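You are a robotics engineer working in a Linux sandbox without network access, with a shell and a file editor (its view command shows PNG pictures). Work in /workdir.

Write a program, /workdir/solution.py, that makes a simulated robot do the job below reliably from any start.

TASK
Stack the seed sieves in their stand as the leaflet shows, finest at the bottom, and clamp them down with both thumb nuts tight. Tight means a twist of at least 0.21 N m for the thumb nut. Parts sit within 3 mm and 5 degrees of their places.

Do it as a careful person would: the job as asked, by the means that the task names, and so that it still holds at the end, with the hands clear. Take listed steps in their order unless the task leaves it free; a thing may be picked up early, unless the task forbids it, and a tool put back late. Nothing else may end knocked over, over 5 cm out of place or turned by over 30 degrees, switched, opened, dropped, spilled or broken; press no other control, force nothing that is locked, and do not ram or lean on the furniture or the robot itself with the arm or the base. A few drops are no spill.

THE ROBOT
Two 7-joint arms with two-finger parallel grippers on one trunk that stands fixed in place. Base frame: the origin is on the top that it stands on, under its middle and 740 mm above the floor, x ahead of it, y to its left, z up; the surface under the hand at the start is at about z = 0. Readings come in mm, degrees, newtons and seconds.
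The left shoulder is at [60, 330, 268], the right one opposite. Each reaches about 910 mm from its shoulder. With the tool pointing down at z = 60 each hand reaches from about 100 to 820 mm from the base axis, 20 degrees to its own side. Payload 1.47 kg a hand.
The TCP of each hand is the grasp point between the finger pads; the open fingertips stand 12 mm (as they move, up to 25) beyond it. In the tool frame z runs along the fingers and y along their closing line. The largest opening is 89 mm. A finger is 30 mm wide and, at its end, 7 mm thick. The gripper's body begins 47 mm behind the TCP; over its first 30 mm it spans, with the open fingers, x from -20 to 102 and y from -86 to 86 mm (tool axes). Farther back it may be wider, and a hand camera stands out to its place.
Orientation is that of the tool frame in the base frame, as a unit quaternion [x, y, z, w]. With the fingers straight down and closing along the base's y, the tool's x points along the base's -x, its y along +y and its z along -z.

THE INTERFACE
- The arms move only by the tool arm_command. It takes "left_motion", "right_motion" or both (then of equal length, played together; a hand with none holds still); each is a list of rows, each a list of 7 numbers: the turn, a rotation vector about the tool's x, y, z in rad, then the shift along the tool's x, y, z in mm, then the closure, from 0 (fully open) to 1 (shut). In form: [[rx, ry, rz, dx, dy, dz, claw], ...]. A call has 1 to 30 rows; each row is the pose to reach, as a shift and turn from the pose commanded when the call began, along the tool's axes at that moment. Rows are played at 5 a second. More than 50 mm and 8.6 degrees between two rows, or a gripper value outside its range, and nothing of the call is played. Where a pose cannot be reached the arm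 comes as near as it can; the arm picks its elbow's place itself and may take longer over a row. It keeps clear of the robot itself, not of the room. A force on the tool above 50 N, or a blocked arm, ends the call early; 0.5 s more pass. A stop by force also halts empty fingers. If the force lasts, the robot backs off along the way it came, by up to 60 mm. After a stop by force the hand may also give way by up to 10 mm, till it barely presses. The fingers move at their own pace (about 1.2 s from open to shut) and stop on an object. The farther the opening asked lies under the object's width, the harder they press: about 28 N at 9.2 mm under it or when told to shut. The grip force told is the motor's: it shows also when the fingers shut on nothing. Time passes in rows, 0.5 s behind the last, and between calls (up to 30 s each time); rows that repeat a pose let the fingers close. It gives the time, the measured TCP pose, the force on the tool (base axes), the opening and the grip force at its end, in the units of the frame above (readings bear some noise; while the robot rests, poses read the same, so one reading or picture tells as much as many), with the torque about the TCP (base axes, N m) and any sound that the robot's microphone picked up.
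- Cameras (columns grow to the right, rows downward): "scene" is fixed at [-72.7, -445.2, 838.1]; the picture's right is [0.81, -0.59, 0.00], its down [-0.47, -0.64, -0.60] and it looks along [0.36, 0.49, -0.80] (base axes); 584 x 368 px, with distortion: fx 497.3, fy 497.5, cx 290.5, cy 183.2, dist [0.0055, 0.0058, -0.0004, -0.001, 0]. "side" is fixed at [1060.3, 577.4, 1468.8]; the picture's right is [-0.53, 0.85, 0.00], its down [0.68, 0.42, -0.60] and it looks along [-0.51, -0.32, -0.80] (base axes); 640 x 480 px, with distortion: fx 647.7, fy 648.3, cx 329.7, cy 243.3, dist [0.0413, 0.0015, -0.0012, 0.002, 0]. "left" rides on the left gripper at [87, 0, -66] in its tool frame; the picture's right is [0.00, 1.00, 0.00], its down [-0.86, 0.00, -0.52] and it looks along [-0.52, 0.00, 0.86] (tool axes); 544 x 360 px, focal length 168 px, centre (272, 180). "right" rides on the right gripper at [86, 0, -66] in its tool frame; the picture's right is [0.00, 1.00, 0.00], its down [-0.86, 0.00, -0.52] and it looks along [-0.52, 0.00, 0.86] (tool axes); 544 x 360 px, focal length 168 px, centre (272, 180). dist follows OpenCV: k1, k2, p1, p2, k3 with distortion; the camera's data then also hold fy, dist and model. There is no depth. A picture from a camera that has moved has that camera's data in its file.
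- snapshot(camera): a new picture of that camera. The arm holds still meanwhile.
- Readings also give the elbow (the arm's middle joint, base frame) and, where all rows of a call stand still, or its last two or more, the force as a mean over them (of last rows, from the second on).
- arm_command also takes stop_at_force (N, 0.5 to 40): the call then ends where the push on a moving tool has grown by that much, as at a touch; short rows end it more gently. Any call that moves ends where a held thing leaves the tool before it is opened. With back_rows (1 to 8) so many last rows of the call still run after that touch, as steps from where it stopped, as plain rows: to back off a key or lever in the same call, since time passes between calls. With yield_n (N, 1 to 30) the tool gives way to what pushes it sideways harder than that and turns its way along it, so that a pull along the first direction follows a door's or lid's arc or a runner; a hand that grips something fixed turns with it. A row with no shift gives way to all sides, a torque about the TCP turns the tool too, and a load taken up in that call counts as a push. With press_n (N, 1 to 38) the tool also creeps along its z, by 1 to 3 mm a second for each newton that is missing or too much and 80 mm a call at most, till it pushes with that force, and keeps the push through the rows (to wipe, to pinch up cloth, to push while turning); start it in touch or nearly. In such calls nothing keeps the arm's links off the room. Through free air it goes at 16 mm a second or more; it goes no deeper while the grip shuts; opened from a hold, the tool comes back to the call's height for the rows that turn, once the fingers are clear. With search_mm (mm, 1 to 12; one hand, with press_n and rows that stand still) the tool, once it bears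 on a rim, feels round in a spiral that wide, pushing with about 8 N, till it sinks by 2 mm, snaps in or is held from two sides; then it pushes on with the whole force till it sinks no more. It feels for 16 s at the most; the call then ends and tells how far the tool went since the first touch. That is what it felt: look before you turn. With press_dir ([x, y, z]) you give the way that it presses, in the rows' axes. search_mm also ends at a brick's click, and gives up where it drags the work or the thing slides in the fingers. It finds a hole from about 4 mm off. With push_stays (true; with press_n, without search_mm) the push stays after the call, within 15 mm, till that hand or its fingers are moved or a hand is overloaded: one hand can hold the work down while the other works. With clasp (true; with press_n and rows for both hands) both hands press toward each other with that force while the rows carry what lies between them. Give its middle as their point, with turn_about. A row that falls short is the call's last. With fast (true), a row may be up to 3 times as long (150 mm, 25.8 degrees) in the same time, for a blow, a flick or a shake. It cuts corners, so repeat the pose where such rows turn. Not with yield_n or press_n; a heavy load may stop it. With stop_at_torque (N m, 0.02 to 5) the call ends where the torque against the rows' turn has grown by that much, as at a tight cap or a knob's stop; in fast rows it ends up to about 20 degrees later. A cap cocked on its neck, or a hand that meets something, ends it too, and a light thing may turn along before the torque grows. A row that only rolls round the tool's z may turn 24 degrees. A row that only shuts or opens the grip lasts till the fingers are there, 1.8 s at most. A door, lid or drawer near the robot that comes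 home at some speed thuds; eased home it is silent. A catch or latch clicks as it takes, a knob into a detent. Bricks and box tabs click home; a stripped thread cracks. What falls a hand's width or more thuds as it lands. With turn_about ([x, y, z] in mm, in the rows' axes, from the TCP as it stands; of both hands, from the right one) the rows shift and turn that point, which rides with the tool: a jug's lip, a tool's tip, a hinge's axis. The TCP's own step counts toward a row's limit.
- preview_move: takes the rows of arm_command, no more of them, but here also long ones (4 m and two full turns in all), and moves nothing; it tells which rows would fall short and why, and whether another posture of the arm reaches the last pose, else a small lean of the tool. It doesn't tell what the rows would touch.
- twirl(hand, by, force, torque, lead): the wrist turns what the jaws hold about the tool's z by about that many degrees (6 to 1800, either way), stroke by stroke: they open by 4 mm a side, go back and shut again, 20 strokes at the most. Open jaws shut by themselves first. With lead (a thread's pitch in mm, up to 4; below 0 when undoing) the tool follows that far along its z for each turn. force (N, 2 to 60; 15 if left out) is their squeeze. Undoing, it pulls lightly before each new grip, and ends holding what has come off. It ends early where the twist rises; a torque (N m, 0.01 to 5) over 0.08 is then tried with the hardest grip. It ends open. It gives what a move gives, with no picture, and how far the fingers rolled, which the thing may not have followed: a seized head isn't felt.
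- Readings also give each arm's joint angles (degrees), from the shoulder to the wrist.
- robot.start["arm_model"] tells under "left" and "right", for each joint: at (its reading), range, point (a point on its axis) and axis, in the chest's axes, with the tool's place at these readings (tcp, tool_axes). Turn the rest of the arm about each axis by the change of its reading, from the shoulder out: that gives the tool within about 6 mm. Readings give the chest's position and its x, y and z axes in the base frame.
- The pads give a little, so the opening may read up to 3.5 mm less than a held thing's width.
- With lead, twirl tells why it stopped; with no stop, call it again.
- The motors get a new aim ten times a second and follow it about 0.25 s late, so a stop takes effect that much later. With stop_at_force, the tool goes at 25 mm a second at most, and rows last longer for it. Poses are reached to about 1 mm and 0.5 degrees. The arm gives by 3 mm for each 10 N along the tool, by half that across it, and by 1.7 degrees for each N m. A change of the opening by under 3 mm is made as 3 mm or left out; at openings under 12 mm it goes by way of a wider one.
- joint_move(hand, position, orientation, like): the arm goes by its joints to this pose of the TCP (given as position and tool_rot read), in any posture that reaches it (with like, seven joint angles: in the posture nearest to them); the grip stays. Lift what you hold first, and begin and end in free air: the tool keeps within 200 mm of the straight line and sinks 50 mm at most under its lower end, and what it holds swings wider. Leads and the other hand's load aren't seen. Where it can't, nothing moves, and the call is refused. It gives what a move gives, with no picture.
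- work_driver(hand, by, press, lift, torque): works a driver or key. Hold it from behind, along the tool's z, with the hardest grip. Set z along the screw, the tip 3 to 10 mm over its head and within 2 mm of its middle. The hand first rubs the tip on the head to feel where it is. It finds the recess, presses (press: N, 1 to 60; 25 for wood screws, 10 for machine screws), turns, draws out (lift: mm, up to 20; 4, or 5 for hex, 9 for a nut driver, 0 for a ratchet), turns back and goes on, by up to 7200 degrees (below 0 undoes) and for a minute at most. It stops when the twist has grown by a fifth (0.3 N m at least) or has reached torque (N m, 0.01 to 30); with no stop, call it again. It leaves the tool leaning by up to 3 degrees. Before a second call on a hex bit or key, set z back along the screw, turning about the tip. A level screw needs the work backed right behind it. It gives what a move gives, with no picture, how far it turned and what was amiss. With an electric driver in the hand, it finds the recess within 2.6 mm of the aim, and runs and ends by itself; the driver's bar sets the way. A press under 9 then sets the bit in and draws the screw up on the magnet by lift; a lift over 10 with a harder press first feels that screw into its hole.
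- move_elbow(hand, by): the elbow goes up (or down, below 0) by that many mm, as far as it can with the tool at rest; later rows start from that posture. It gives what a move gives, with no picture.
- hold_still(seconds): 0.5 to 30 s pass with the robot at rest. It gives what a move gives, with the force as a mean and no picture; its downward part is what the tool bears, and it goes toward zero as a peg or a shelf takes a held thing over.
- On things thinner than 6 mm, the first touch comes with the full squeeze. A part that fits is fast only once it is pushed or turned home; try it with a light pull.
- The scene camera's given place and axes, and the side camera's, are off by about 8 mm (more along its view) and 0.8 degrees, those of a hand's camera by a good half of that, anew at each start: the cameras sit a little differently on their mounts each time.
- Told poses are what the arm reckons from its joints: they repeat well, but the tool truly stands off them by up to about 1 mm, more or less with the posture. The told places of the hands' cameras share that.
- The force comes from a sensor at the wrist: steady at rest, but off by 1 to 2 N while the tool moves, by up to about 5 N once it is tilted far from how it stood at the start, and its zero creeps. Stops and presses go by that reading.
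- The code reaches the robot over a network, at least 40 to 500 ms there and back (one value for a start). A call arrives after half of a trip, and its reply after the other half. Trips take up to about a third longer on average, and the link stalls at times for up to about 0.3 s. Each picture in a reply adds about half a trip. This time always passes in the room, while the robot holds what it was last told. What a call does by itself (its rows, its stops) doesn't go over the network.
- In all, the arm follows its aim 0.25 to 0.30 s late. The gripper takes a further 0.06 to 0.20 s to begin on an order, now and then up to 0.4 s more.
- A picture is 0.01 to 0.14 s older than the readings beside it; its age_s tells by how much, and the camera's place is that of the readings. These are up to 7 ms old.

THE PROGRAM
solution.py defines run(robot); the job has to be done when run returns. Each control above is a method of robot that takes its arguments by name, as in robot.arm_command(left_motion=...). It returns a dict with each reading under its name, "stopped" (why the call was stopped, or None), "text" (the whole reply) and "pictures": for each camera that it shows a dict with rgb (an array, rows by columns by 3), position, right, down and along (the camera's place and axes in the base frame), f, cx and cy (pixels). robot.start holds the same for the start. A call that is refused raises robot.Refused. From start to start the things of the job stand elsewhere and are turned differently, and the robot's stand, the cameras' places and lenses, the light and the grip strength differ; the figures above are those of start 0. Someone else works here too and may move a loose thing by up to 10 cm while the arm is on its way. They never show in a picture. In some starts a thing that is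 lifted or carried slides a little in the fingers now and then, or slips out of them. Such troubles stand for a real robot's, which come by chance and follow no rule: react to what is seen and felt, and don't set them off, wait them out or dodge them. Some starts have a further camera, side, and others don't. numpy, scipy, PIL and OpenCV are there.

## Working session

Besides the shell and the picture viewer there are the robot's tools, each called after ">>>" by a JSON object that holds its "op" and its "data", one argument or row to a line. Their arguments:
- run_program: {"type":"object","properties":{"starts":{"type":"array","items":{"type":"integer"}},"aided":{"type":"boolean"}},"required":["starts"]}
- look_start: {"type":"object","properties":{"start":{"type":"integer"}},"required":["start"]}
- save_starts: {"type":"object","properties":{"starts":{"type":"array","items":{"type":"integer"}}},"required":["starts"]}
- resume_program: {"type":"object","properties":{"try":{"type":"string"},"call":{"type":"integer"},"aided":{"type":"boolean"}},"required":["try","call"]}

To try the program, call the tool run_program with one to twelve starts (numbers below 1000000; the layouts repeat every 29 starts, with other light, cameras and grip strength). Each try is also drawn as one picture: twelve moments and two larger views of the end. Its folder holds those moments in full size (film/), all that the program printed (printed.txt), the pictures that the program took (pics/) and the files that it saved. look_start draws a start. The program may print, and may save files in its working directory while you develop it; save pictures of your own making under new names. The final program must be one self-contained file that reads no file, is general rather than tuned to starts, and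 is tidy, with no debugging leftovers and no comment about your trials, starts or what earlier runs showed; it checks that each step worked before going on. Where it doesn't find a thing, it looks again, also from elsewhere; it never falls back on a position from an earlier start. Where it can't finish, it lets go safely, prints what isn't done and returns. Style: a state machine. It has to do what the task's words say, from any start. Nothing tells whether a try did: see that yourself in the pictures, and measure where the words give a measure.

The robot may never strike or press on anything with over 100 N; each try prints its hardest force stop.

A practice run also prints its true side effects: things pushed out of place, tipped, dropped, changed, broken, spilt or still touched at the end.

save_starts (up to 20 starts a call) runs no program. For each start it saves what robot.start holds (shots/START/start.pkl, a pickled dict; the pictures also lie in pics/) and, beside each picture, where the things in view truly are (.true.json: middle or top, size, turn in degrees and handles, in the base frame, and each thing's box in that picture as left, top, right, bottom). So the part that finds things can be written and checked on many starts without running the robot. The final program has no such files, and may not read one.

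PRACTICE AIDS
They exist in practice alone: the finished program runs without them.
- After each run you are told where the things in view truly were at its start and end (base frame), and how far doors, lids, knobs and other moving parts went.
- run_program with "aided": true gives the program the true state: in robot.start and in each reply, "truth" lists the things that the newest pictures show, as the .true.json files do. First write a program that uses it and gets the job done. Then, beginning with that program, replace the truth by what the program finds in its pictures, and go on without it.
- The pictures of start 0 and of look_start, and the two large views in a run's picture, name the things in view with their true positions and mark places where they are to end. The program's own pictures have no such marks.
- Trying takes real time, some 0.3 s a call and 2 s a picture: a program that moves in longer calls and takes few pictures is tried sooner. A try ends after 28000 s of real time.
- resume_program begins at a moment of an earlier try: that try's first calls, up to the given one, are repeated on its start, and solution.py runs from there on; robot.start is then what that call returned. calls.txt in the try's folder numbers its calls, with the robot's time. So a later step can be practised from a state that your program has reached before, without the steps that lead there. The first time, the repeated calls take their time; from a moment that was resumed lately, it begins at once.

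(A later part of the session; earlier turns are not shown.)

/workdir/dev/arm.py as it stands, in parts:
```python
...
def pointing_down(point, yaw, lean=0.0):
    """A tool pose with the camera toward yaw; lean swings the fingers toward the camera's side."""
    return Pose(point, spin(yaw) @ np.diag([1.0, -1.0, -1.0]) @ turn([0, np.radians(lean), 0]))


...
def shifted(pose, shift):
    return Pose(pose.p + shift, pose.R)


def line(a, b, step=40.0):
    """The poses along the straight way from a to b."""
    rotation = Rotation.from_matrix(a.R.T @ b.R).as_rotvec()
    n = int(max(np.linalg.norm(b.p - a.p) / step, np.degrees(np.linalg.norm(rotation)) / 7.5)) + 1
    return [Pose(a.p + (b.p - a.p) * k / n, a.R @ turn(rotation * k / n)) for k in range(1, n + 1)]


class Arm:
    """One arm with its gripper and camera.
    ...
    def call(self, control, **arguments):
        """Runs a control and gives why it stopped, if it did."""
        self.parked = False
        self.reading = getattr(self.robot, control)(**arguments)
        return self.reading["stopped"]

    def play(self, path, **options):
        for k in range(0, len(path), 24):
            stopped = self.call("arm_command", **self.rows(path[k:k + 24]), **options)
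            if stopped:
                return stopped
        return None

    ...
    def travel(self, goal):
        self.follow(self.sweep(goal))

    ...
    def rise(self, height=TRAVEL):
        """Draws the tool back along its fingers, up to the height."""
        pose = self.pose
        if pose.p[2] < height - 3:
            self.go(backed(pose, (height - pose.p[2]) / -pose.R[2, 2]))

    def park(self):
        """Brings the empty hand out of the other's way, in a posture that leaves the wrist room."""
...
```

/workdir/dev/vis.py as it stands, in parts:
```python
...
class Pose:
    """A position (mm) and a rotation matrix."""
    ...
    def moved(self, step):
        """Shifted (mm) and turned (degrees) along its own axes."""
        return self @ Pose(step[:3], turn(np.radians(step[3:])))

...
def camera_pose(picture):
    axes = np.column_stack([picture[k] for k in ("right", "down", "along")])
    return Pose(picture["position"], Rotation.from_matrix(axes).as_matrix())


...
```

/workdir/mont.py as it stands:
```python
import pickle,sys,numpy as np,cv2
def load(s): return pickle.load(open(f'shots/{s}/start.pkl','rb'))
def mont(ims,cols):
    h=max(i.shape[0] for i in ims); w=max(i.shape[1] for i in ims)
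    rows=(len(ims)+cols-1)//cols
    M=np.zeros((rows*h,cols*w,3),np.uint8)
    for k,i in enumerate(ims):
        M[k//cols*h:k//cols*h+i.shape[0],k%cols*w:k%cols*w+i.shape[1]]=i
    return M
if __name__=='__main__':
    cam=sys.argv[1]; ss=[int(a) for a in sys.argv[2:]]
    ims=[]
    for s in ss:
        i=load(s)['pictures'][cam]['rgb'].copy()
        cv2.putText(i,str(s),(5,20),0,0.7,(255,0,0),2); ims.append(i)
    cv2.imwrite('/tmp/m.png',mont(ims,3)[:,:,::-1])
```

```bash
cd /workdir/dev && cat > t_dbg2.py <<'E'
from tv import *
d=sys.argv[1]
for h in('left','right'):
    A=[];B=[];info=[];W=[]
    for f in sorted(glob.glob(d+f'snap_*_{h}*.pkl')):
        r=pickle.load(open(f,'rb')); st=r['state']; c=camera_pose(r['pictures'][h]); T=Pose(st[h+'_position'],Rotation.from_quat(st[h+'_tool_rot']).as_matrix())
        A.append(np.hstack([T.R,np.eye(3)])); B.append(c.p-T.p); info.append((f[-14:-4],T.p,round(T.yaw))); W.append(T.R.T@c.R)
    A=np.array(A);B=np.array(B)
    x=np.linalg.lstsq(A.reshape(-1,6)[:,:5],B.ravel(),rcond=None)[0]; x=np.r_[x,0]
    res=B-A@x; print(h,x,res.std(0))
    m=Rotation.from_matrix(W).mean(); w=np.degrees((m.inv()*Rotation.from_matrix(W)).as_rotvec()); print(w.std(0))
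    if h=='right':
        for i,e,ww in list(zip(info,res,w))[:24]: print(i,e,ww)
E
python3 t_dbg2.py /workdir/runs/014_start4/;  python3 t_dbg2.py /workdir/runs/011_start8/ | head -4
```

```text
left [ 86.42  -0.04 -66.85   0.54  -0.05   0.  ] [0.15 0.19 0.13]
[0.06 0.06 0.04]
right [ 86.48   0.02 -66.52   0.7   -0.62   0.  ] [0.19 0.16 0.12]
[0.05 0.06 0.06]
('_003_right', array([ 400. , -329.8,  349.8]), 140) [-0.15 -0.31  0.02] [ 0.02 -0.   -0.08]
('_004_right', array([ 228.2, -189.5,  349.4]), 170) [-0.18  0.34 -0.11] [ 0.   -0.06  0.09]
('_005_right', array([372. ,  95.1, 281.8]), -177) [-0.06 -0.11 -0.13] [ 0.09 -0.15 -0.07]
('_006_right', array([370.8,  94.2, 279. ]), 99) [-0.12 -0.02  0.27] [ 0.01 -0.11 -0.09]
('_007_right', array([370.7,  94.2, 280.6]), 14) [ 0.05 -0.12 -0.06] [ 0.04 -0.03  0.02]
('_008_right', array([371.3,  94. , 279.9]), -71) [-0.    0.3   0.24] [ 0.08  0.   -0.02]
('_009_right', array([369.6,  98.6, 104.9]), 58) [ 0.32 -0.09 -0.09] [-0.06 -0.02  0.08]
('_015_right', array([ 481.2, -237.3,  262.3]), 40) [ 0.07 -0.14 -0.05] [0.03 0.04 0.03]
('_016_right', array([ 481.8, -236. ,   88.5]), 40) [-0.15  0.07  0.18] [0.03 0.11 0.01]
('_017_right', array([ 481.7, -236. ,   27.6]), 40) [ 0.09 -0.05 -0.06] [ 0.05  0.02 -0.02]
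('_018_right', array([ 481.7, -236. ,  262. ]), 40) [ 0.17  0.22 -0.18] [-0.05  0.08  0.02]
('_019_right', array([ 481.1, -236.4,  260.6]), 40) [-0.37  0.39  0.03] [0.01 0.11 0.07]
('_020_right', array([ 481.7, -235.6,   87.9]), 40) [-0.19  0.23 -0.15] [-0.09  0.09  0.01]
('_021_right', array([ 481.2, -235. ,   27.7]), 40) [ 0.3  -0.26  0.14] [-0.01 -0.08  0.  ]
('_022_right', array([ 481.2, -235. ,   28. ]), 40) [ 0.19 -0.04  0.14] [ 0.01  0.01 -0.06]
('_023_right', array([ 480.8, -235.9,  261.8]), 40) [ 0.09 -0.04 -0.26] [-0.    0.01 -0.05]
('_024_right', array([372.2, 101.1, 260.1]), 58) [-0.05 -0.03  0.04] [0.03 0.04 0.12]
('_025_right', array([371.6,  98.9,  59.1]), 58) [ 0.21 -0.08  0.13] [ 0.02 -0.06 -0.03]
('_026_right', array([370.5, 100.1,  89.2]), 58) [ 0.28  0.09 -0.01] [-0.11  0.    0.07]
('_035_right', array([416.7, -73.5, 262.5]), 70) [-0.32 -0.    0.12] [ 0.04  0.02 -0.03]
('_036_right', array([416.9, -74.6,  87.5]), 70) [-0.21 -0.16  0.08] [ 0.05  0.04 -0.04]
('_037_right', array([417.6, -73.3,  28.6]), 70) [-0.22 -0.14 -0.02] [-0.    0.03 -0.01]
('_038_right', array([417.8, -73.2,  28.9]), 70) [-0.22 -0.24  0.08] [ 0.03  0.01 -0.03]
('_039_right', array([417. , -73. , 261.3]), 70) [-0.22  0.16 -0.12] [ 0.05 -0.   -0.02]
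left [ 86.44   0.28 -66.78   0.4    0.34   0.  ] [0.22 0.17 0.46]
[0.09 0.08 0.06]
right [ 86.45  -0.05 -66.5    0.92   0.04   0.  ] [0.23 0.1  0.24]
[0.11 0.06 0.06]
```

```bash
cd /workdir/dev && cat > exp_tail.py <<'E'

def run(robot):
    arms=[Arm(robot,'left'),Arm(robot,'right')]
    for a in arms: a.rise(350)
    for a in arms: a.park()
    a=arms[1]; G=pointing_down([370,100,300],90)
    a.travel(G)
    def step(d,w=(0,0,0),hold=2):
        R=G.R; a.call('arm_command',right_motion=[[*(R.T@np.radians(w)).tolist(),*(R.T@np.array(d,float)).tolist(),0.]]*(1+hold))
        P=a.pose; return np.r_[P.p-G.p,np.degrees(Rotation.from_matrix(P.R@G.R.T).as_rotvec())]
    f=lambda v:' '.join(f'{x:5.2f}' for x in v)
    for name,d,w in(('x',(.4,0,0),(0,0,0)),('y',(0,.4,0),(0,0,0)),('z',(0,0,1.5),(0,0,0)),('yaw',(0,0,0),(0,0,.25))):
        print(name); c=0
        for s in [1]*4+[-1]*8+[1]*4:
            c+=s; print(f'{c:3d}',f(step(np.array(d)*s,np.array(w)*s)))
    print('hold')
    for k in range(3): print(f(step((0,0,0),hold=8)))
    print('bounce z')
    for k in range(3):
        print(f(step((0,0,10)))); print(f(step((0,0,-10))))
E
cat vis.py arm.py exp_tail.py > ../solution.py
```

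```text
(no output)
```

>>> {"op": "run_program", "data": {
  "starts": [4],
  "aided": true
}}

```text
start 4: the program ran to its end; ended at 107 s after 80 calls; force stops 0; side effects: none; picture: runs/015_start4/film.png
truly, at the start (base frame, mm): catch pan middle [481.0, -235.0, 18.0], turned 176.0 degrees; blue seed sieve middle [304.0, 309.0, 18.0], turned -78.0 degrees; green seed sieve middle [418.0, -73.0, 18.0], turned -104.0 degrees; yellow seed sieve middle [417.0, 251.0, 18.0], turned -90.0 degrees; red seed sieve middle [193.0, -100.0, 18.0], turned 89.0 degrees; sieve lid middle [481.0, 382.0, 18.0], turned -148.0 degrees; clamp bar middle [203.0, 119.0, 7.0], turned -178.0 degrees; thumb nut middle [394.0, -155.0, 12.0], turned 81.0 degrees; thumb nut middle [513.0, 288.0, 12.0], turned -75.0 degrees; sieve stand middle [370.0, 100.0, 100.0], turned -90.0 degrees; seed sieve leaflet middle [674.0, 207.0, 133.0], turned -83.0 degrees
truly, at the end (base frame, mm): catch pan middle [481.0, -235.0, 18.0], turned 176.0 degrees; blue seed sieve middle [304.0, 309.0, 18.0], turned -78.0 degrees; green seed sieve middle [418.0, -73.0, 18.0], turned -104.0 degrees; yellow seed sieve middle [417.0, 251.0, 18.0], turned -90.0 degrees; red seed sieve middle [193.0, -100.0, 18.0], turned 89.0 degrees; sieve lid middle [481.0, 382.0, 18.0], turned -148.0 degrees; clamp bar middle [203.0, 119.0, 7.0], turned -178.0 degrees; thumb nut middle [394.0, -155.0, 12.0], turned 81.0 degrees; thumb nut middle [513.0, 288.0, 12.0], turned -75.0 degrees; sieve stand middle [370.0, 100.0, 100.0], turned -90.0 degrees; seed sieve leaflet middle [674.0, 207.0, 133.0], turned -83.0 degrees
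.30  0.00 -2.70 -0.32 -0.16  0.08
 -4 -2.20 -0.70 -2.70 -0.32 -0.16  0.08
 -3 -2.20 -0.70 -2.70 -0.32 -0.16  0.08
 -2 -1.80 -0.50 -2.30 -0.32 -0.16  0.08
 -1 -0.50 -0.70 -2.50 -0.24 -0.08  0.08
  0 -0.50 -0.60 -2.40 -0.32 -0.16  0.08
y
  1 -1.00  0.20 -2.40 -0.32 -0.16  0.08
  2 -0.90  0.10 -2.40 -0.32 -0.16  0.08
  3 -0.90  0.10 -2.40 -0.32 -0.16  0.08
  4 -0.70  1.70 -2.50 -0.32 -0.16  0.08
  3  0.00  0.70 -2.40 -0.32 -0.16  0.08
  2 -0.80  0.30 -2.40 -0.32 -0.16  0.08
  1 -0.80  0.40 -2.40 -0.32 -0.16  0.08
  0 -0.30 -0.70 -2.50 -0.32 -0.16  0.08
 -1 -0.40 -0.70 -2.50 -0.32 -0.16  0.08
 -2 -0.30 -0.70 -2.50 -0.32 -0.16  0.08
 -3 -0.70 -2.10 -2.60 -0.32 -0.16  0.08
 -4 -0.70 -2.10 -2.60 -0.32 -0.16  0.08
 -3 -0.70 -2.10 -2.60 -0.32 -0.16  0.08
 -2 -0.50 -1.40 -2.20 -0.32 -0.16  0.08
 -1 -0.70 -1.20 -2.20 -0.32 -0.16  0.08
  0 -1.00 -0.20 -2.30 -0.32 -0.16  0.08
z
  1 -1.10 -0.40 -0.20 -0.32 -0.16  0.08
  2 -0.80 -0.40  0.80 -0.32 -0.16  0.08
  3 -1.00 -0.20  2.70 -0.32 -0.16  0.08
  4 -1.10 -0.30  3.70 -0.32 -0.16  0.08
  3 -1.00 -0.50  2.40 -0.32 -0.16  0.08
  2 -1.00 -0.30  0.80 -0.24 -0.08  0.08
  1 -0.80  0.00 -1.30 -0.24 -0.08  0.08
  0 -0.80 -0.10 -2.20 -0.24 -0.08  0.08
 -1 -1.00 -0.10 -3.40 -0.32 -0.16  0.08
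 -2 -0.80  0.00 -5.60 -0.24 -0.08  0.08
 -3 -0.80  0.10 -6.70 -0.32 -0.16  0.08
 -4 -0.70  0.20 -7.60 -0.24 -0.08  0.08
 -3 -0.60  0.00 -6.50 -0.32 -0.16  0.08
 -2 -0.70 -0.10 -5.90 -0.32 -0.16  0.08
 -1 -0.70  0.10 -3.60 -0.32 -0.16  0.08
  0 -1.00 -0.30 -2.40 -0.32 -0.16  0.08
yaw
  1 -1.00 -0.30 -2.50 -0.32 -0.16  0.08
  2 -1.00 -0.30 -2.60 -0.32 -0.16  0.65
  3 -1.00 -0.20 -2.60 -0.32 -0.16  0.65
  4 -1.00 -0.30 -2.60 -0.32 -0.16  1.13
  3 -1.00 -0.30 -2.60 -0.32 -0.16  1.13
  2 -1.00 -0.30 -2.60 -0.32 -0.16  0.65
  1 -1.00 -0.20 -2.60 -0.32 -0.16  0.65
  0 -1.00 -0.30 -2.70 -0.32 -0.16  0.16
 -1 -1.00 -0.30 -2.70 -0.32 -0.16  0.16
 -2 -1.00 -0.30 -2.70 -0.32 -0.16 -0.40
 -3 -1.00 -0.30 -2.70 -0.32 -0.16 -0.40
 -4 -0.80 -0.20 -1.90 -0.32 -0.16 -0.89
 -3 -0.80 -0.20 -2.00 -0.32 -0.16 -0.89
 -2 -0.80 -0.20 -2.00 -0.32 -0.16 -0.40
 -1 -0.80 -0.20 -2.00 -0.32 -0.16 -0.40
  0 -0.80 -0.20 -2.10 -0.32 -0.16  0.16
hold
-0.80 -0.20 -2.00 -0.32 -0.16  0.16
-0.80 -0.20 -2.00 -0.32 -0.16  0.16
-0.80 -0.20 -2.10 -0.32 -0.16  0.16
bounce z
-0.80 -0.70  7.90 -0.32 -0.16  0.16
-0.60 -0.50 -2.10 -0.32 -0.16  0.16
-0.70 -0.80  7.90 -0.32 -0.16  0.16
-0.60 -0.50 -2.30 -0.32 -0.16  0.16
-0.80 -0.60  7.90 -0.32 -0.16  0.16
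-0.60 -0.80 -2.30 -0.32 -0.16  0.16
```

```bash
cd /workdir/dev && cat > exp_tail.py <<'E'

def run(robot):
    arms=[Arm(robot,'left'),Arm(robot,'right')]
    for a in arms: a.rise(350)
    for a in arms: a.park()
    f=lambda v:' '.join(f'{x:5.2f}' for x in v)
    rng=np.random.default_rng(0); out=open('log.txt','w')
    for a in arms:
      for mode,w in enumerate(([0,0,0,0,0,0],[4,4,-4,0,0,1.5],[6,3,-8,1.2,1.2,2],[0,0,-20,0,0,2])):
        E=[]
        for k in range(6):
            G=pointing_down([320+rng.uniform(-50,50),rng.uniform(-100,100),300],-a.side*90)
            a.travel(G); e=[]
            for it in range(4):
                a.play([G.moved(np.array(w,float))]*2+[G]*3)
                P=a.pose; e.append(np.r_[P.p-G.p,np.degrees(Rotation.from_matrix(P.R@G.R.T).as_rotvec())])
            a.play(line(a.pose,shifted(a.pose,[0,0,-4]),1),stop_at_force=3)
            P=a.pose; e.append(np.r_[P.p-G.p+[0,0,4],np.degrees(Rotation.from_matrix(P.R@G.R.T).as_rotvec())])
            E.append(e)
        E=np.array(E)
        for it in range(5): print(a.name,mode,it,'rms',f(np.sqrt((E[:,it]**2).mean(0))),file=out)
      a.park()
    out.close()
E
cat vis.py arm.py exp_tail.py > ../solution.py
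```

```text
(no output)
```

>>> {"op": "run_program", "data": {
  "starts": [4],
  "aided": true
}}

```text
start 4: the program ran to its end; ended at 479 s after 298 calls; force stops 0; side effects: none; picture: runs/016_start4/film.png
truly, at the start (base frame, mm): catch pan middle [481.0, -235.0, 18.0], turned 176.0 degrees; blue seed sieve middle [304.0, 309.0, 18.0], turned -78.0 degrees; green seed sieve middle [418.0, -73.0, 18.0], turned -104.0 degrees; yellow seed sieve middle [417.0, 251.0, 18.0], turned -90.0 degrees; red seed sieve middle [193.0, -100.0, 18.0], turned 89.0 degrees; sieve lid middle [481.0, 382.0, 18.0], turned -148.0 degrees; clamp bar middle [203.0, 119.0, 7.0], turned -178.0 degrees; thumb nut middle [394.0, -155.0, 12.0], turned 81.0 degrees; thumb nut middle [513.0, 288.0, 12.0], turned -75.0 degrees; sieve stand middle [370.0, 100.0, 100.0], turned -90.0 degrees; seed sieve leaflet middle [674.0, 207.0, 133.0], turned -83.0 degrees
truly, at the end (base frame, mm): catch pan middle [481.0, -235.0, 18.0], turned 176.0 degrees; blue seed sieve middle [304.0, 309.0, 18.0], turned -78.0 degrees; green seed sieve middle [418.0, -73.0, 18.0], turned -104.0 degrees; yellow seed sieve middle [417.0, 251.0, 18.0], turned -90.0 degrees; red seed sieve middle [193.0, -100.0, 18.0], turned 89.0 degrees; sieve lid middle [481.0, 382.0, 18.0], turned -148.0 degrees; clamp bar middle [203.0, 119.0, 7.0], turned -178.0 degrees; thumb nut middle [394.0, -155.0, 12.0], turned 81.0 degrees; thumb nut middle [513.0, 288.0, 12.0], turned -75.0 degrees
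```

```bash
cd /workdir && cat runs/016_start4/log.txt
```

```text
left 0 0 rms  0.41  0.28  0.39  0.17  0.26  0.24
left 0 1 rms  0.45  0.27  0.57  0.24  0.28  0.24
left 0 2 rms  0.26  0.38  0.46  0.18  0.24  0.21
left 0 3 rms  0.46  0.30  0.47  0.10  0.31  0.21
left 0 4 rms  0.38  0.43  0.24  0.10  0.31  0.21
left 1 0 rms  0.52  0.40  0.42  0.18  0.21  0.12
left 1 1 rms  0.42  0.53  0.25  0.13  0.27  0.21
left 1 2 rms  0.51  0.39  0.27  0.16  0.20  0.07
left 1 3 rms  0.41  0.16  0.60  0.14  0.12  0.17
left 1 4 rms  0.36  0.33  0.36  0.12  0.14  0.20
left 2 0 rms  0.38  0.30  0.48  0.18  0.09  0.31
left 2 1 rms  0.35  0.38  0.41  0.23  0.21  0.22
left 2 2 rms  0.30  0.28  0.16  0.24  0.24  0.14
left 2 3 rms  0.30  0.48  0.35  0.16  0.17  0.10
left 2 4 rms  0.33  0.56  0.37  0.16  0.17  0.08
left 3 0 rms  0.32  0.53  0.19  0.13  0.21  0.13
left 3 1 rms  0.33  0.16  0.22  0.20  0.26  0.20
left 3 2 rms  0.40  0.18  0.15  0.16  0.21  0.21
left 3 3 rms  0.28  0.37  0.20  0.17  0.08  0.24
left 3 4 rms  0.28  0.26  0.26  0.17  0.10  0.25
right 0 0 rms  0.35  0.47  0.42  0.13  0.24  0.20
right 0 1 rms  0.51  0.55  0.35  0.20  0.28  0.19
right 0 2 rms  0.60  0.44  0.50  0.15  0.27  0.19
right 0 3 rms  0.50  0.43  0.32  0.21  0.30  0.17
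right 0 4 rms  0.57  0.47  0.25  0.23  0.31  0.15
right 1 0 rms  0.41  0.30  0.38  0.18  0.15  0.32
right 1 1 rms  0.34  0.23  0.39  0.18  0.15  0.25
right 1 2 rms  0.34  0.26  0.43  0.20  0.21  0.20
right 1 3 rms  0.40  0.43  0.52  0.15  0.18  0.20
right 1 4 rms  0.29  0.44  0.45  0.14  0.18  0.21
right 2 0 rms  0.42  0.26  0.55  0.12  0.23  0.16
right 2 1 rms  0.22  0.22  0.45  0.09  0.11  0.18
right 2 2 rms  0.28  0.23  0.30  0.20  0.19  0.13
right 2 3 rms  0.37  0.30  0.40  0.22  0.13  0.15
right 2 4 rms  0.34  0.29  0.26  0.20  0.17  0.13
right 3 0 rms  0.50  0.49  0.45  0.19  0.17  0.18
right 3 1 rms  0.39  0.41  0.39  0.14  0.17  0.18
right 3 2 rms  0.35  0.23  0.27  0.09  0.16  0.25
right 3 3 rms  0.41  0.26  0.32  0.05  0.12  0.12
right 3 4 rms  0.43  0.19  0.24  0.07  0.10  0.12
```

```bash
cd /workdir; ls; ls dev runs; wc -l dev/*.py; cat dev/build.sh; cat dev/vis.py
```

```text
__pycache__
dev
leaf.py
mont.py
pics
runs
shots
solution.py
start0
summ.py
dev:
__pycache__
arm.py
build.sh
exp_tail.py
job.py
layouts.json
ortho.py
t_cal.py
t_cal2.py
t_close.py
t_dbg.py
t_dbg2.py
t_find.py
t_label.py
t_leaf.py
t_rod.py
t_shape.py
tail.py
tv.py
view.py
vis.py
xlib.py
xlib2.py

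runs:
002_start1
004_start0
005_start0
006_start0
007_start0
008_start11
009_start4
010_start4
011_start1
011_start10
011_start11
011_start12
011_start13
011_start2
011_start3
011_start5
011_start6
011_start7
011_start8
011_start9
012_start0
013_start0
014_start4
015_start4
016_start4
  192 dev/arm.py
   23 dev/exp_tail.py
  341 dev/job.py
   21 dev/ortho.py
   13 dev/t_cal.py
   17 dev/t_cal2.py
   16 dev/t_close.py
   12 dev/t_dbg.py
   13 dev/t_dbg2.py
   16 dev/t_find.py
   22 dev/t_label.py
   13 dev/t_leaf.py
   21 dev/t_rod.py
   26 dev/t_shape.py
   45 dev/tail.py
   24 dev/tv.py
   12 dev/view.py
  273 dev/vis.py
   45 dev/xlib.py
   48 dev/xlib2.py
 1193 total
#!/bin/bash
cd /workdir/dev && cat vis.py arm.py job.py tail.py > ../solution.py && python3 -m py_compile ../solution.py
import cv2
import numpy as np
from scipy.ndimage import map_coordinates
from scipy.spatial.transform import Rotation


def turn(vector):
    return Rotation.from_rotvec(vector).as_matrix()


def spin(degrees):
    return turn([0, 0, np.radians(degrees)])


class Pose:
    """A position (mm) and a rotation matrix."""

    def __init__(self, p, R=None):
        self.p = np.array(p, float)
        self.R = np.eye(3) if R is None else R

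    def __call__(self, points):
        return np.asarray(points, float) @ self.R.T + self.p

    def __matmul__(self, other):
        return Pose(self(other.p), self.R @ other.R)

    def inverse(self):
        return Pose(-self.R.T @ self.p, self.R.T)

    def moved(self, step):
        """Shifted (mm) and turned (degrees) along its own axes."""
        return self @ Pose(step[:3], turn(np.radians(step[3:])))

    @property
    def yaw(self):
        return np.degrees(np.arctan2(self.R[1, 0], self.R[0, 0]))

    @property
    def tilt(self):
        return np.degrees(np.arccos(min(1.0, abs(self.R[2, 2]))))


def circle(radius, z, x=0.0, n=48):
    a = np.linspace(0, 2 * np.pi, n, endpoint=False)
    return np.column_stack([x + radius * np.cos(a), radius * np.sin(a), np.full(n, float(z))])


def rectangle(a, b, z):
    return np.array([[a, b, z], [-a, b, z], [-a, -b, z], [a, -b, z]], float)


def stacked(*clouds):
    return np.vstack(clouds)


# Colours as log(R/G), log(B/G) against the wood of the bench.
HUES = {"wood": (0, 0), "grey": (-0.23, 0.26), "blue": (-0.67, 0.84), "green": (-0.94, -0.41),
        "yellow": (0.04, -1.1), "red": (0.9, 0.05), "stand": (-0.46, 0.10)}
# Mixes of R, G and B that are zero on wood, lit or shaded, and high on the part.
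CONTRAST = {"blue": (-0.5, -0.5, 1), "green": (-0.6, 1, -0.4), "yellow": (0.5, 0.5, -1),
            "red": (1, -1, 0), "stand": (-1, 1, 0)}
GREY_CONTRAST = (-1, 0, 1)
SIEVES = ("blue", "green", "yellow", "red")

OUTLINES = {kind: [(stacked(circle(39, 36), circle(39, 6)), 1)] for kind in SIEVES}
OUTLINES.update(
    pan=[(circle(39, 36), 1)],
    lid=[(circle(39, 10), 1)],
    bar=[(rectangle(72, 16, 14), 1), (circle(4.8, 14, 57), -1), (circle(4.8, 14, -57), -1),
         (circle(10.5, 14), -1)],
    nut=[(circle(15.0, 23), 1)],
    leaflet=[(np.array([[0, 210, 0], [0, -210, 0], [165, -210, 265], [165, 210, 265]], float), 1)],
    stand=[(stacked(rectangle(84, 59, 16), rectangle(85, 60, 14), rectangle(85, 60, 1)), 1)],
)


def fingertip(opening):
    """How far the fingertips stand beyond the TCP."""
    return 25 - 13 * (min(opening, 89) / 89) ** 3


def camera_pose(picture):
    axes = np.column_stack([picture[k] for k in ("right", "down", "along")])
    return Pose(picture["position"], Rotation.from_matrix(axes).as_matrix())


class View:
    """One picture of a hand camera, with its colours sorted out."""

    def __init__(self, picture, bracket, opening, mount):
        self.opening, self.mount = opening, mount
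        self.told = camera_pose(picture)
        self.tool = self.told @ bracket.inverse()
        self.focal = picture["f"]
        self.centre = np.array([picture["cx"], picture["cy"]]) - 0.5
        rgb = np.asarray(picture["rgb"], np.float32)
        soft = cv2.GaussianBlur(rgb, (0, 0), 0.7) + 2
        hue = np.log(soft[..., [0, 2]] / soft[..., 1:2])
        wood_hue = np.array([0.22, -0.23])
        for spread in (0.16, 0.1, 0.07):
            wood = np.linalg.norm(hue - wood_hue, axis=-1) < spread
            if wood.sum() > 500:
                wood_hue = np.median(hue[wood], axis=0)
        level = np.median(soft[..., 1][wood]) if wood.any() else 100.0
        self.rgb = rgb / (level * np.exp([wood_hue[0], 0, wood_hue[1]]))
        nearest = np.argmin([((hue - wood_hue - h) ** 2).sum(-1) for h in HUES.values()], axis=0)
        self.shows = {name: nearest == i for i, name in enumerate(HUES)}
        self.shows["dark"] = self.shows["grey"] & (soft[..., 1] < 0.86 * level)
        self.shows["light"] = self.shows["grey"] & (soft[..., 1] > 1.1 * level)
        self.open = np.ones(rgb.shape[:2], np.uint8)
        self.hide_gripper()

    def camera(self, mount=None):
        return self.told.moved(self.mount if mount is None else mount)

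    def project(self, points, mount=None):
        q = self.camera(mount).inverse()(points)
        return self.focal * q[..., :2] / np.maximum(q[..., 2:], 1.0) + self.centre

    def hide(self, points, margin=2):
        """Leaves out of all measurements the pixels that a convex body covers."""
        hull = cv2.convexHull(np.clip(self.project(points), -5000, 5000).astype(np.int32))
        cv2.fillConvexPoly(self.open, hull, 0)
        cv2.polylines(self.open, [hull], True, 0, 2 * margin + 1)

    def hide_gripper(self):
        half, tip = self.opening / 2, fingertip(self.opening)
        finger = [(half, tip), (half + 7, tip), (half, tip - 58), (half + 14, tip - 35), (half + 14, tip - 58)]
        link = [(half + 8, tip - 48), (half + 30, tip - 48), (half * 0.8 + 56, -60), (half * 0.4 + 8, -60)]
        for side in (1, -1):
            for piece in (finger, link):
                self.hide(self.tool([(x, side * y, z) for x in (-15, 17) for y, z in piece]))
        self.open[int(self.project(self.tool([25, 0, -47]))[1]) - 4:] = 0

    def sample(self, image, pixels, order=0):
        return map_coordinates(image, [pixels[..., 1], pixels[..., 0]], order=order, cval=0)

    def edges(self, kind, pose, reach):
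        """Pairs points of a part's outline with the colour steps that lie within reach (px) of them."""
        points, normals = [], []
        for cloud, sign in OUTLINES[kind]:
            pixels = np.clip(self.project(pose(cloud)), -5000, 5000)
            hull = cv2.convexHull(pixels.astype(np.float32), returnPoints=False).ravel()
            for a, b in zip(hull, np.roll(hull, -1)):
                along = pixels[b] - pixels[a]
                length = np.hypot(*along) + 1e-9
                n = int(min(length, 600) / 3) + 1
                share = (np.arange(n)[:, None] + 0.5) / n
                points.append(cloud[a] + share * (cloud[b] - cloud[a]))
                normals.append(np.tile(sign * np.array([along[1], -along[0]]) / length, (n, 1)))
        points, normals = np.vstack(points), np.vstack(normals)
        pixels = self.project(pose(points))
        steps = np.arange(-reach - 1, reach + 1.01, 0.5)
        lines = pixels[:, None] + steps[:, None] * normals[:, None]
        seen = self.sample(self.open, lines).all(axis=1)
        points, normals, pixels, lines = points[seen], normals[seen], pixels[seen], lines[seen]
        contrast = self.rgb @ np.array(CONTRAST.get(kind, GREY_CONTRAST), np.float32)
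        profile = self.sample(cv2.GaussianBlur(contrast, (0, 0), 0.9), lines, order=1)
        fall = profile[:, :-2] - profile[:, 2:]
        best = np.argmax(fall[:, 1:-1], axis=1) + 1
        before, peak, after = (fall[np.arange(len(best)), best + k] for k in (-1, 0, 1))
        found = (peak > 0.03) & (peak >= before) & (peak >= after)
        offset = steps[best + 1] + 0.25 * (before - after) / np.minimum(before - 2 * peak + after, -1e-6)
        goal = (pixels * normals).sum(axis=1) + offset
        return points[found], normals[found], goal[found], len(points)


def fit(views, kind, pose, slack, reaches=(6, 3, 2), mount_slack=None):
    """Moves a part's pose till its outline lies on the edges in the views.

    slack tells how freely each shift (mm) and turn (degrees) may change; with mount_slack the
    camera's mount is corrected as well. Gives the pose and the share of the outline that agrees.
    """
    slack = np.concatenate([slack, np.zeros(6) if mount_slack is None else mount_slack]).astype(float)
    free = np.flatnonzero(slack)
    mount = views[0].mount.copy()
    change = np.zeros(12)
    agreed = 0.0

    for reach in reaches:
        pairs = [view.edges(kind, pose.moved(change[:6]), reach) for view in views]
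        if sum(len(pair[0]) for pair in pairs) < 8:
            return pose, 0.0

        def misses(c):
            at = pose.moved(c[:6])
            return np.concatenate([
                (view.project(at(points), None if mount_slack is None else mount + c[6:]) * normals).sum(axis=1) - goal
                for view, (points, normals, goal, _) in zip(views, pairs)])

        miss = misses(change)
        slope = np.column_stack([(misses(change + 0.05 * np.eye(12)[k]) - miss) / 0.05 for k in free])
        for scale in (0.5 * reach, 0.3 * reach, 0.2 * reach, 0.2 * reach):
            weight = 1 / (1 + (miss / scale) ** 2)
            stiff = 1 / slack[free] ** 2
            change[free] -= np.linalg.solve((slope.T * weight) @ slope + np.diag(stiff),
                                            (slope.T * weight) @ miss + stiff * change[free])
            miss = misses(change)
        if mount_slack is not None:
            views[0].mount[:] = mount + change[6:]
        agreed = (np.abs(miss) < 1.0).sum() / max(20, sum(pair[3] for pair in pairs))
    fit.miss = miss  # DEBUG
    return pose.moved(change[:6]), agreed


# ---------------------------------------------------------------- finding things on the bench

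CELL = 3.0
GRID_X, GRID_Y = np.meshgrid(np.arange(-60, 800, CELL), np.arange(-600, 600, CELL), indexing="ij")
ROBOT_FEET = [((60, 330), 63), ((60, -330), 63), ((0, 0), 50)]


def band(inner, outer):
    return lambda x, y: (np.hypot(x, y) >= inner) & (np.hypot(x, y) <= outer)


def frame(a, b, inner, outer):
    return lambda x, y: np.abs(np.maximum(np.abs(x) - a, np.abs(y) - b) - (inner + outer) / 2) <= (outer - inner) / 2


def strip(front, back, inner, outer):
    return lambda x, y: (x >= front) & (x <= back) & (np.abs(y) >= inner) & (np.abs(y) <= outer)


# Each thing from above: the height of its top, then the regions with the colour due and its weight.
PATTERNS = {kind: (32, [(band(31, 38), kind, 1.0), (band(48, 58), "wood", 0.5)]) for kind in SIEVES}
PATTERNS.update(
    pan=(36, [(band(0, 36), "grey", 1.0), (band(44, 54), "wood", 1.0), (band(0, 9), "light", 0.1)]),
    lid=(10, [(band(22, 36), "light", 1.0), (band(44, 54), "wood", 1.0), (band(0, 9), "dark", 0.5)]),
    bar=(14, [(frame(72, 16, -9, -2), "light", 1.0), (frame(72, 16, 5, 13), "wood", 1.0)]),
    nut=(17, [(band(0, 13), "dark", 1.0), (band(24, 32), "wood", 1.0)]),
    stand=(16, [(frame(85, 60, -16, -3), "stand", 1.0), (frame(85, 60, 6, 16), "wood", 0.7)]),
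    leaflet=(0, [(strip(8, 30, 0, 200), "grey", 1.0), (strip(-30, -8, 0, 200), "wood", 1.0),
                 (strip(-10, 15, 220, 238), "wood", 0.4)]),
)


def candidates(views, kind, count=4):
    """The places on the bench that look most like a thing, as (score, pose), best first."""
    height, regions = PATTERNS[kind]
    cells = np.stack([GRID_X, GRID_Y, np.full_like(GRID_X, height)], axis=-1)
    seen = np.zeros(GRID_X.shape, np.float32)
    sums = {colour: np.zeros_like(seen) for _, colour, _ in regions}
    for view in views:
        rays = cells - view.camera().p
        steepness = (rays[..., 2] ** 2 / (rays ** 2).sum(axis=-1)).astype(np.float32)
        pixels = view.project(cells).astype(np.float32)
        weight = cv2.remap(view.open, pixels, None, cv2.INTER_NEAREST) * steepness ** 2 * (steepness > 0.25)
        seen += weight
        for colour in sums:
            sums[colour] += weight * cv2.remap(view.shows[colour].astype(np.float32), pixels, None, cv2.INTER_LINEAR)
    shares = {colour: np.where(seen > 0, total / np.maximum(seen, 1e-6), 0.3) for colour, total in sums.items()}

    size = 82 if kind == "leaflet" else 42
    u, v = np.meshgrid(*[np.arange(-size, size + 1) * CELL] * 2, indexing="ij")
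    yaws = np.arange(-90, 90, 6) if kind in ("bar", "stand", "leaflet") else np.zeros(1)
    scores = np.zeros((len(yaws),) + seen.shape, np.float32)
    for score, yaw in zip(scores, np.radians(yaws)):
        x, y = u * np.cos(yaw) + v * np.sin(yaw), v * np.cos(yaw) - u * np.sin(yaw)
        for region, colour, weight in regions:
            kernel = region(x, y).astype(np.float32)
            score += weight * cv2.filter2D(shares[colour], -1, kernel / kernel.sum())
    best = scores.max(axis=0) / sum(weight for _, _, weight in regions)
    for (x, y), radius in ROBOT_FEET:
        best[np.hypot(GRID_X - x, GRID_Y - y) < radius + 12] = 0

    found = []
    for _ in range(count):
        i, j = np.unravel_index(np.argmax(best), best.shape)
        found.append((float(best[i, j]), Pose([GRID_X[i, j], GRID_Y[i, j], 0], spin(yaws[scores[:, i, j].argmax()]))))
        best[np.hypot(GRID_X - GRID_X[i, j], GRID_Y - GRID_Y[i, j]) < (30 if kind == "nut" else 50)] = 0
    return found
```

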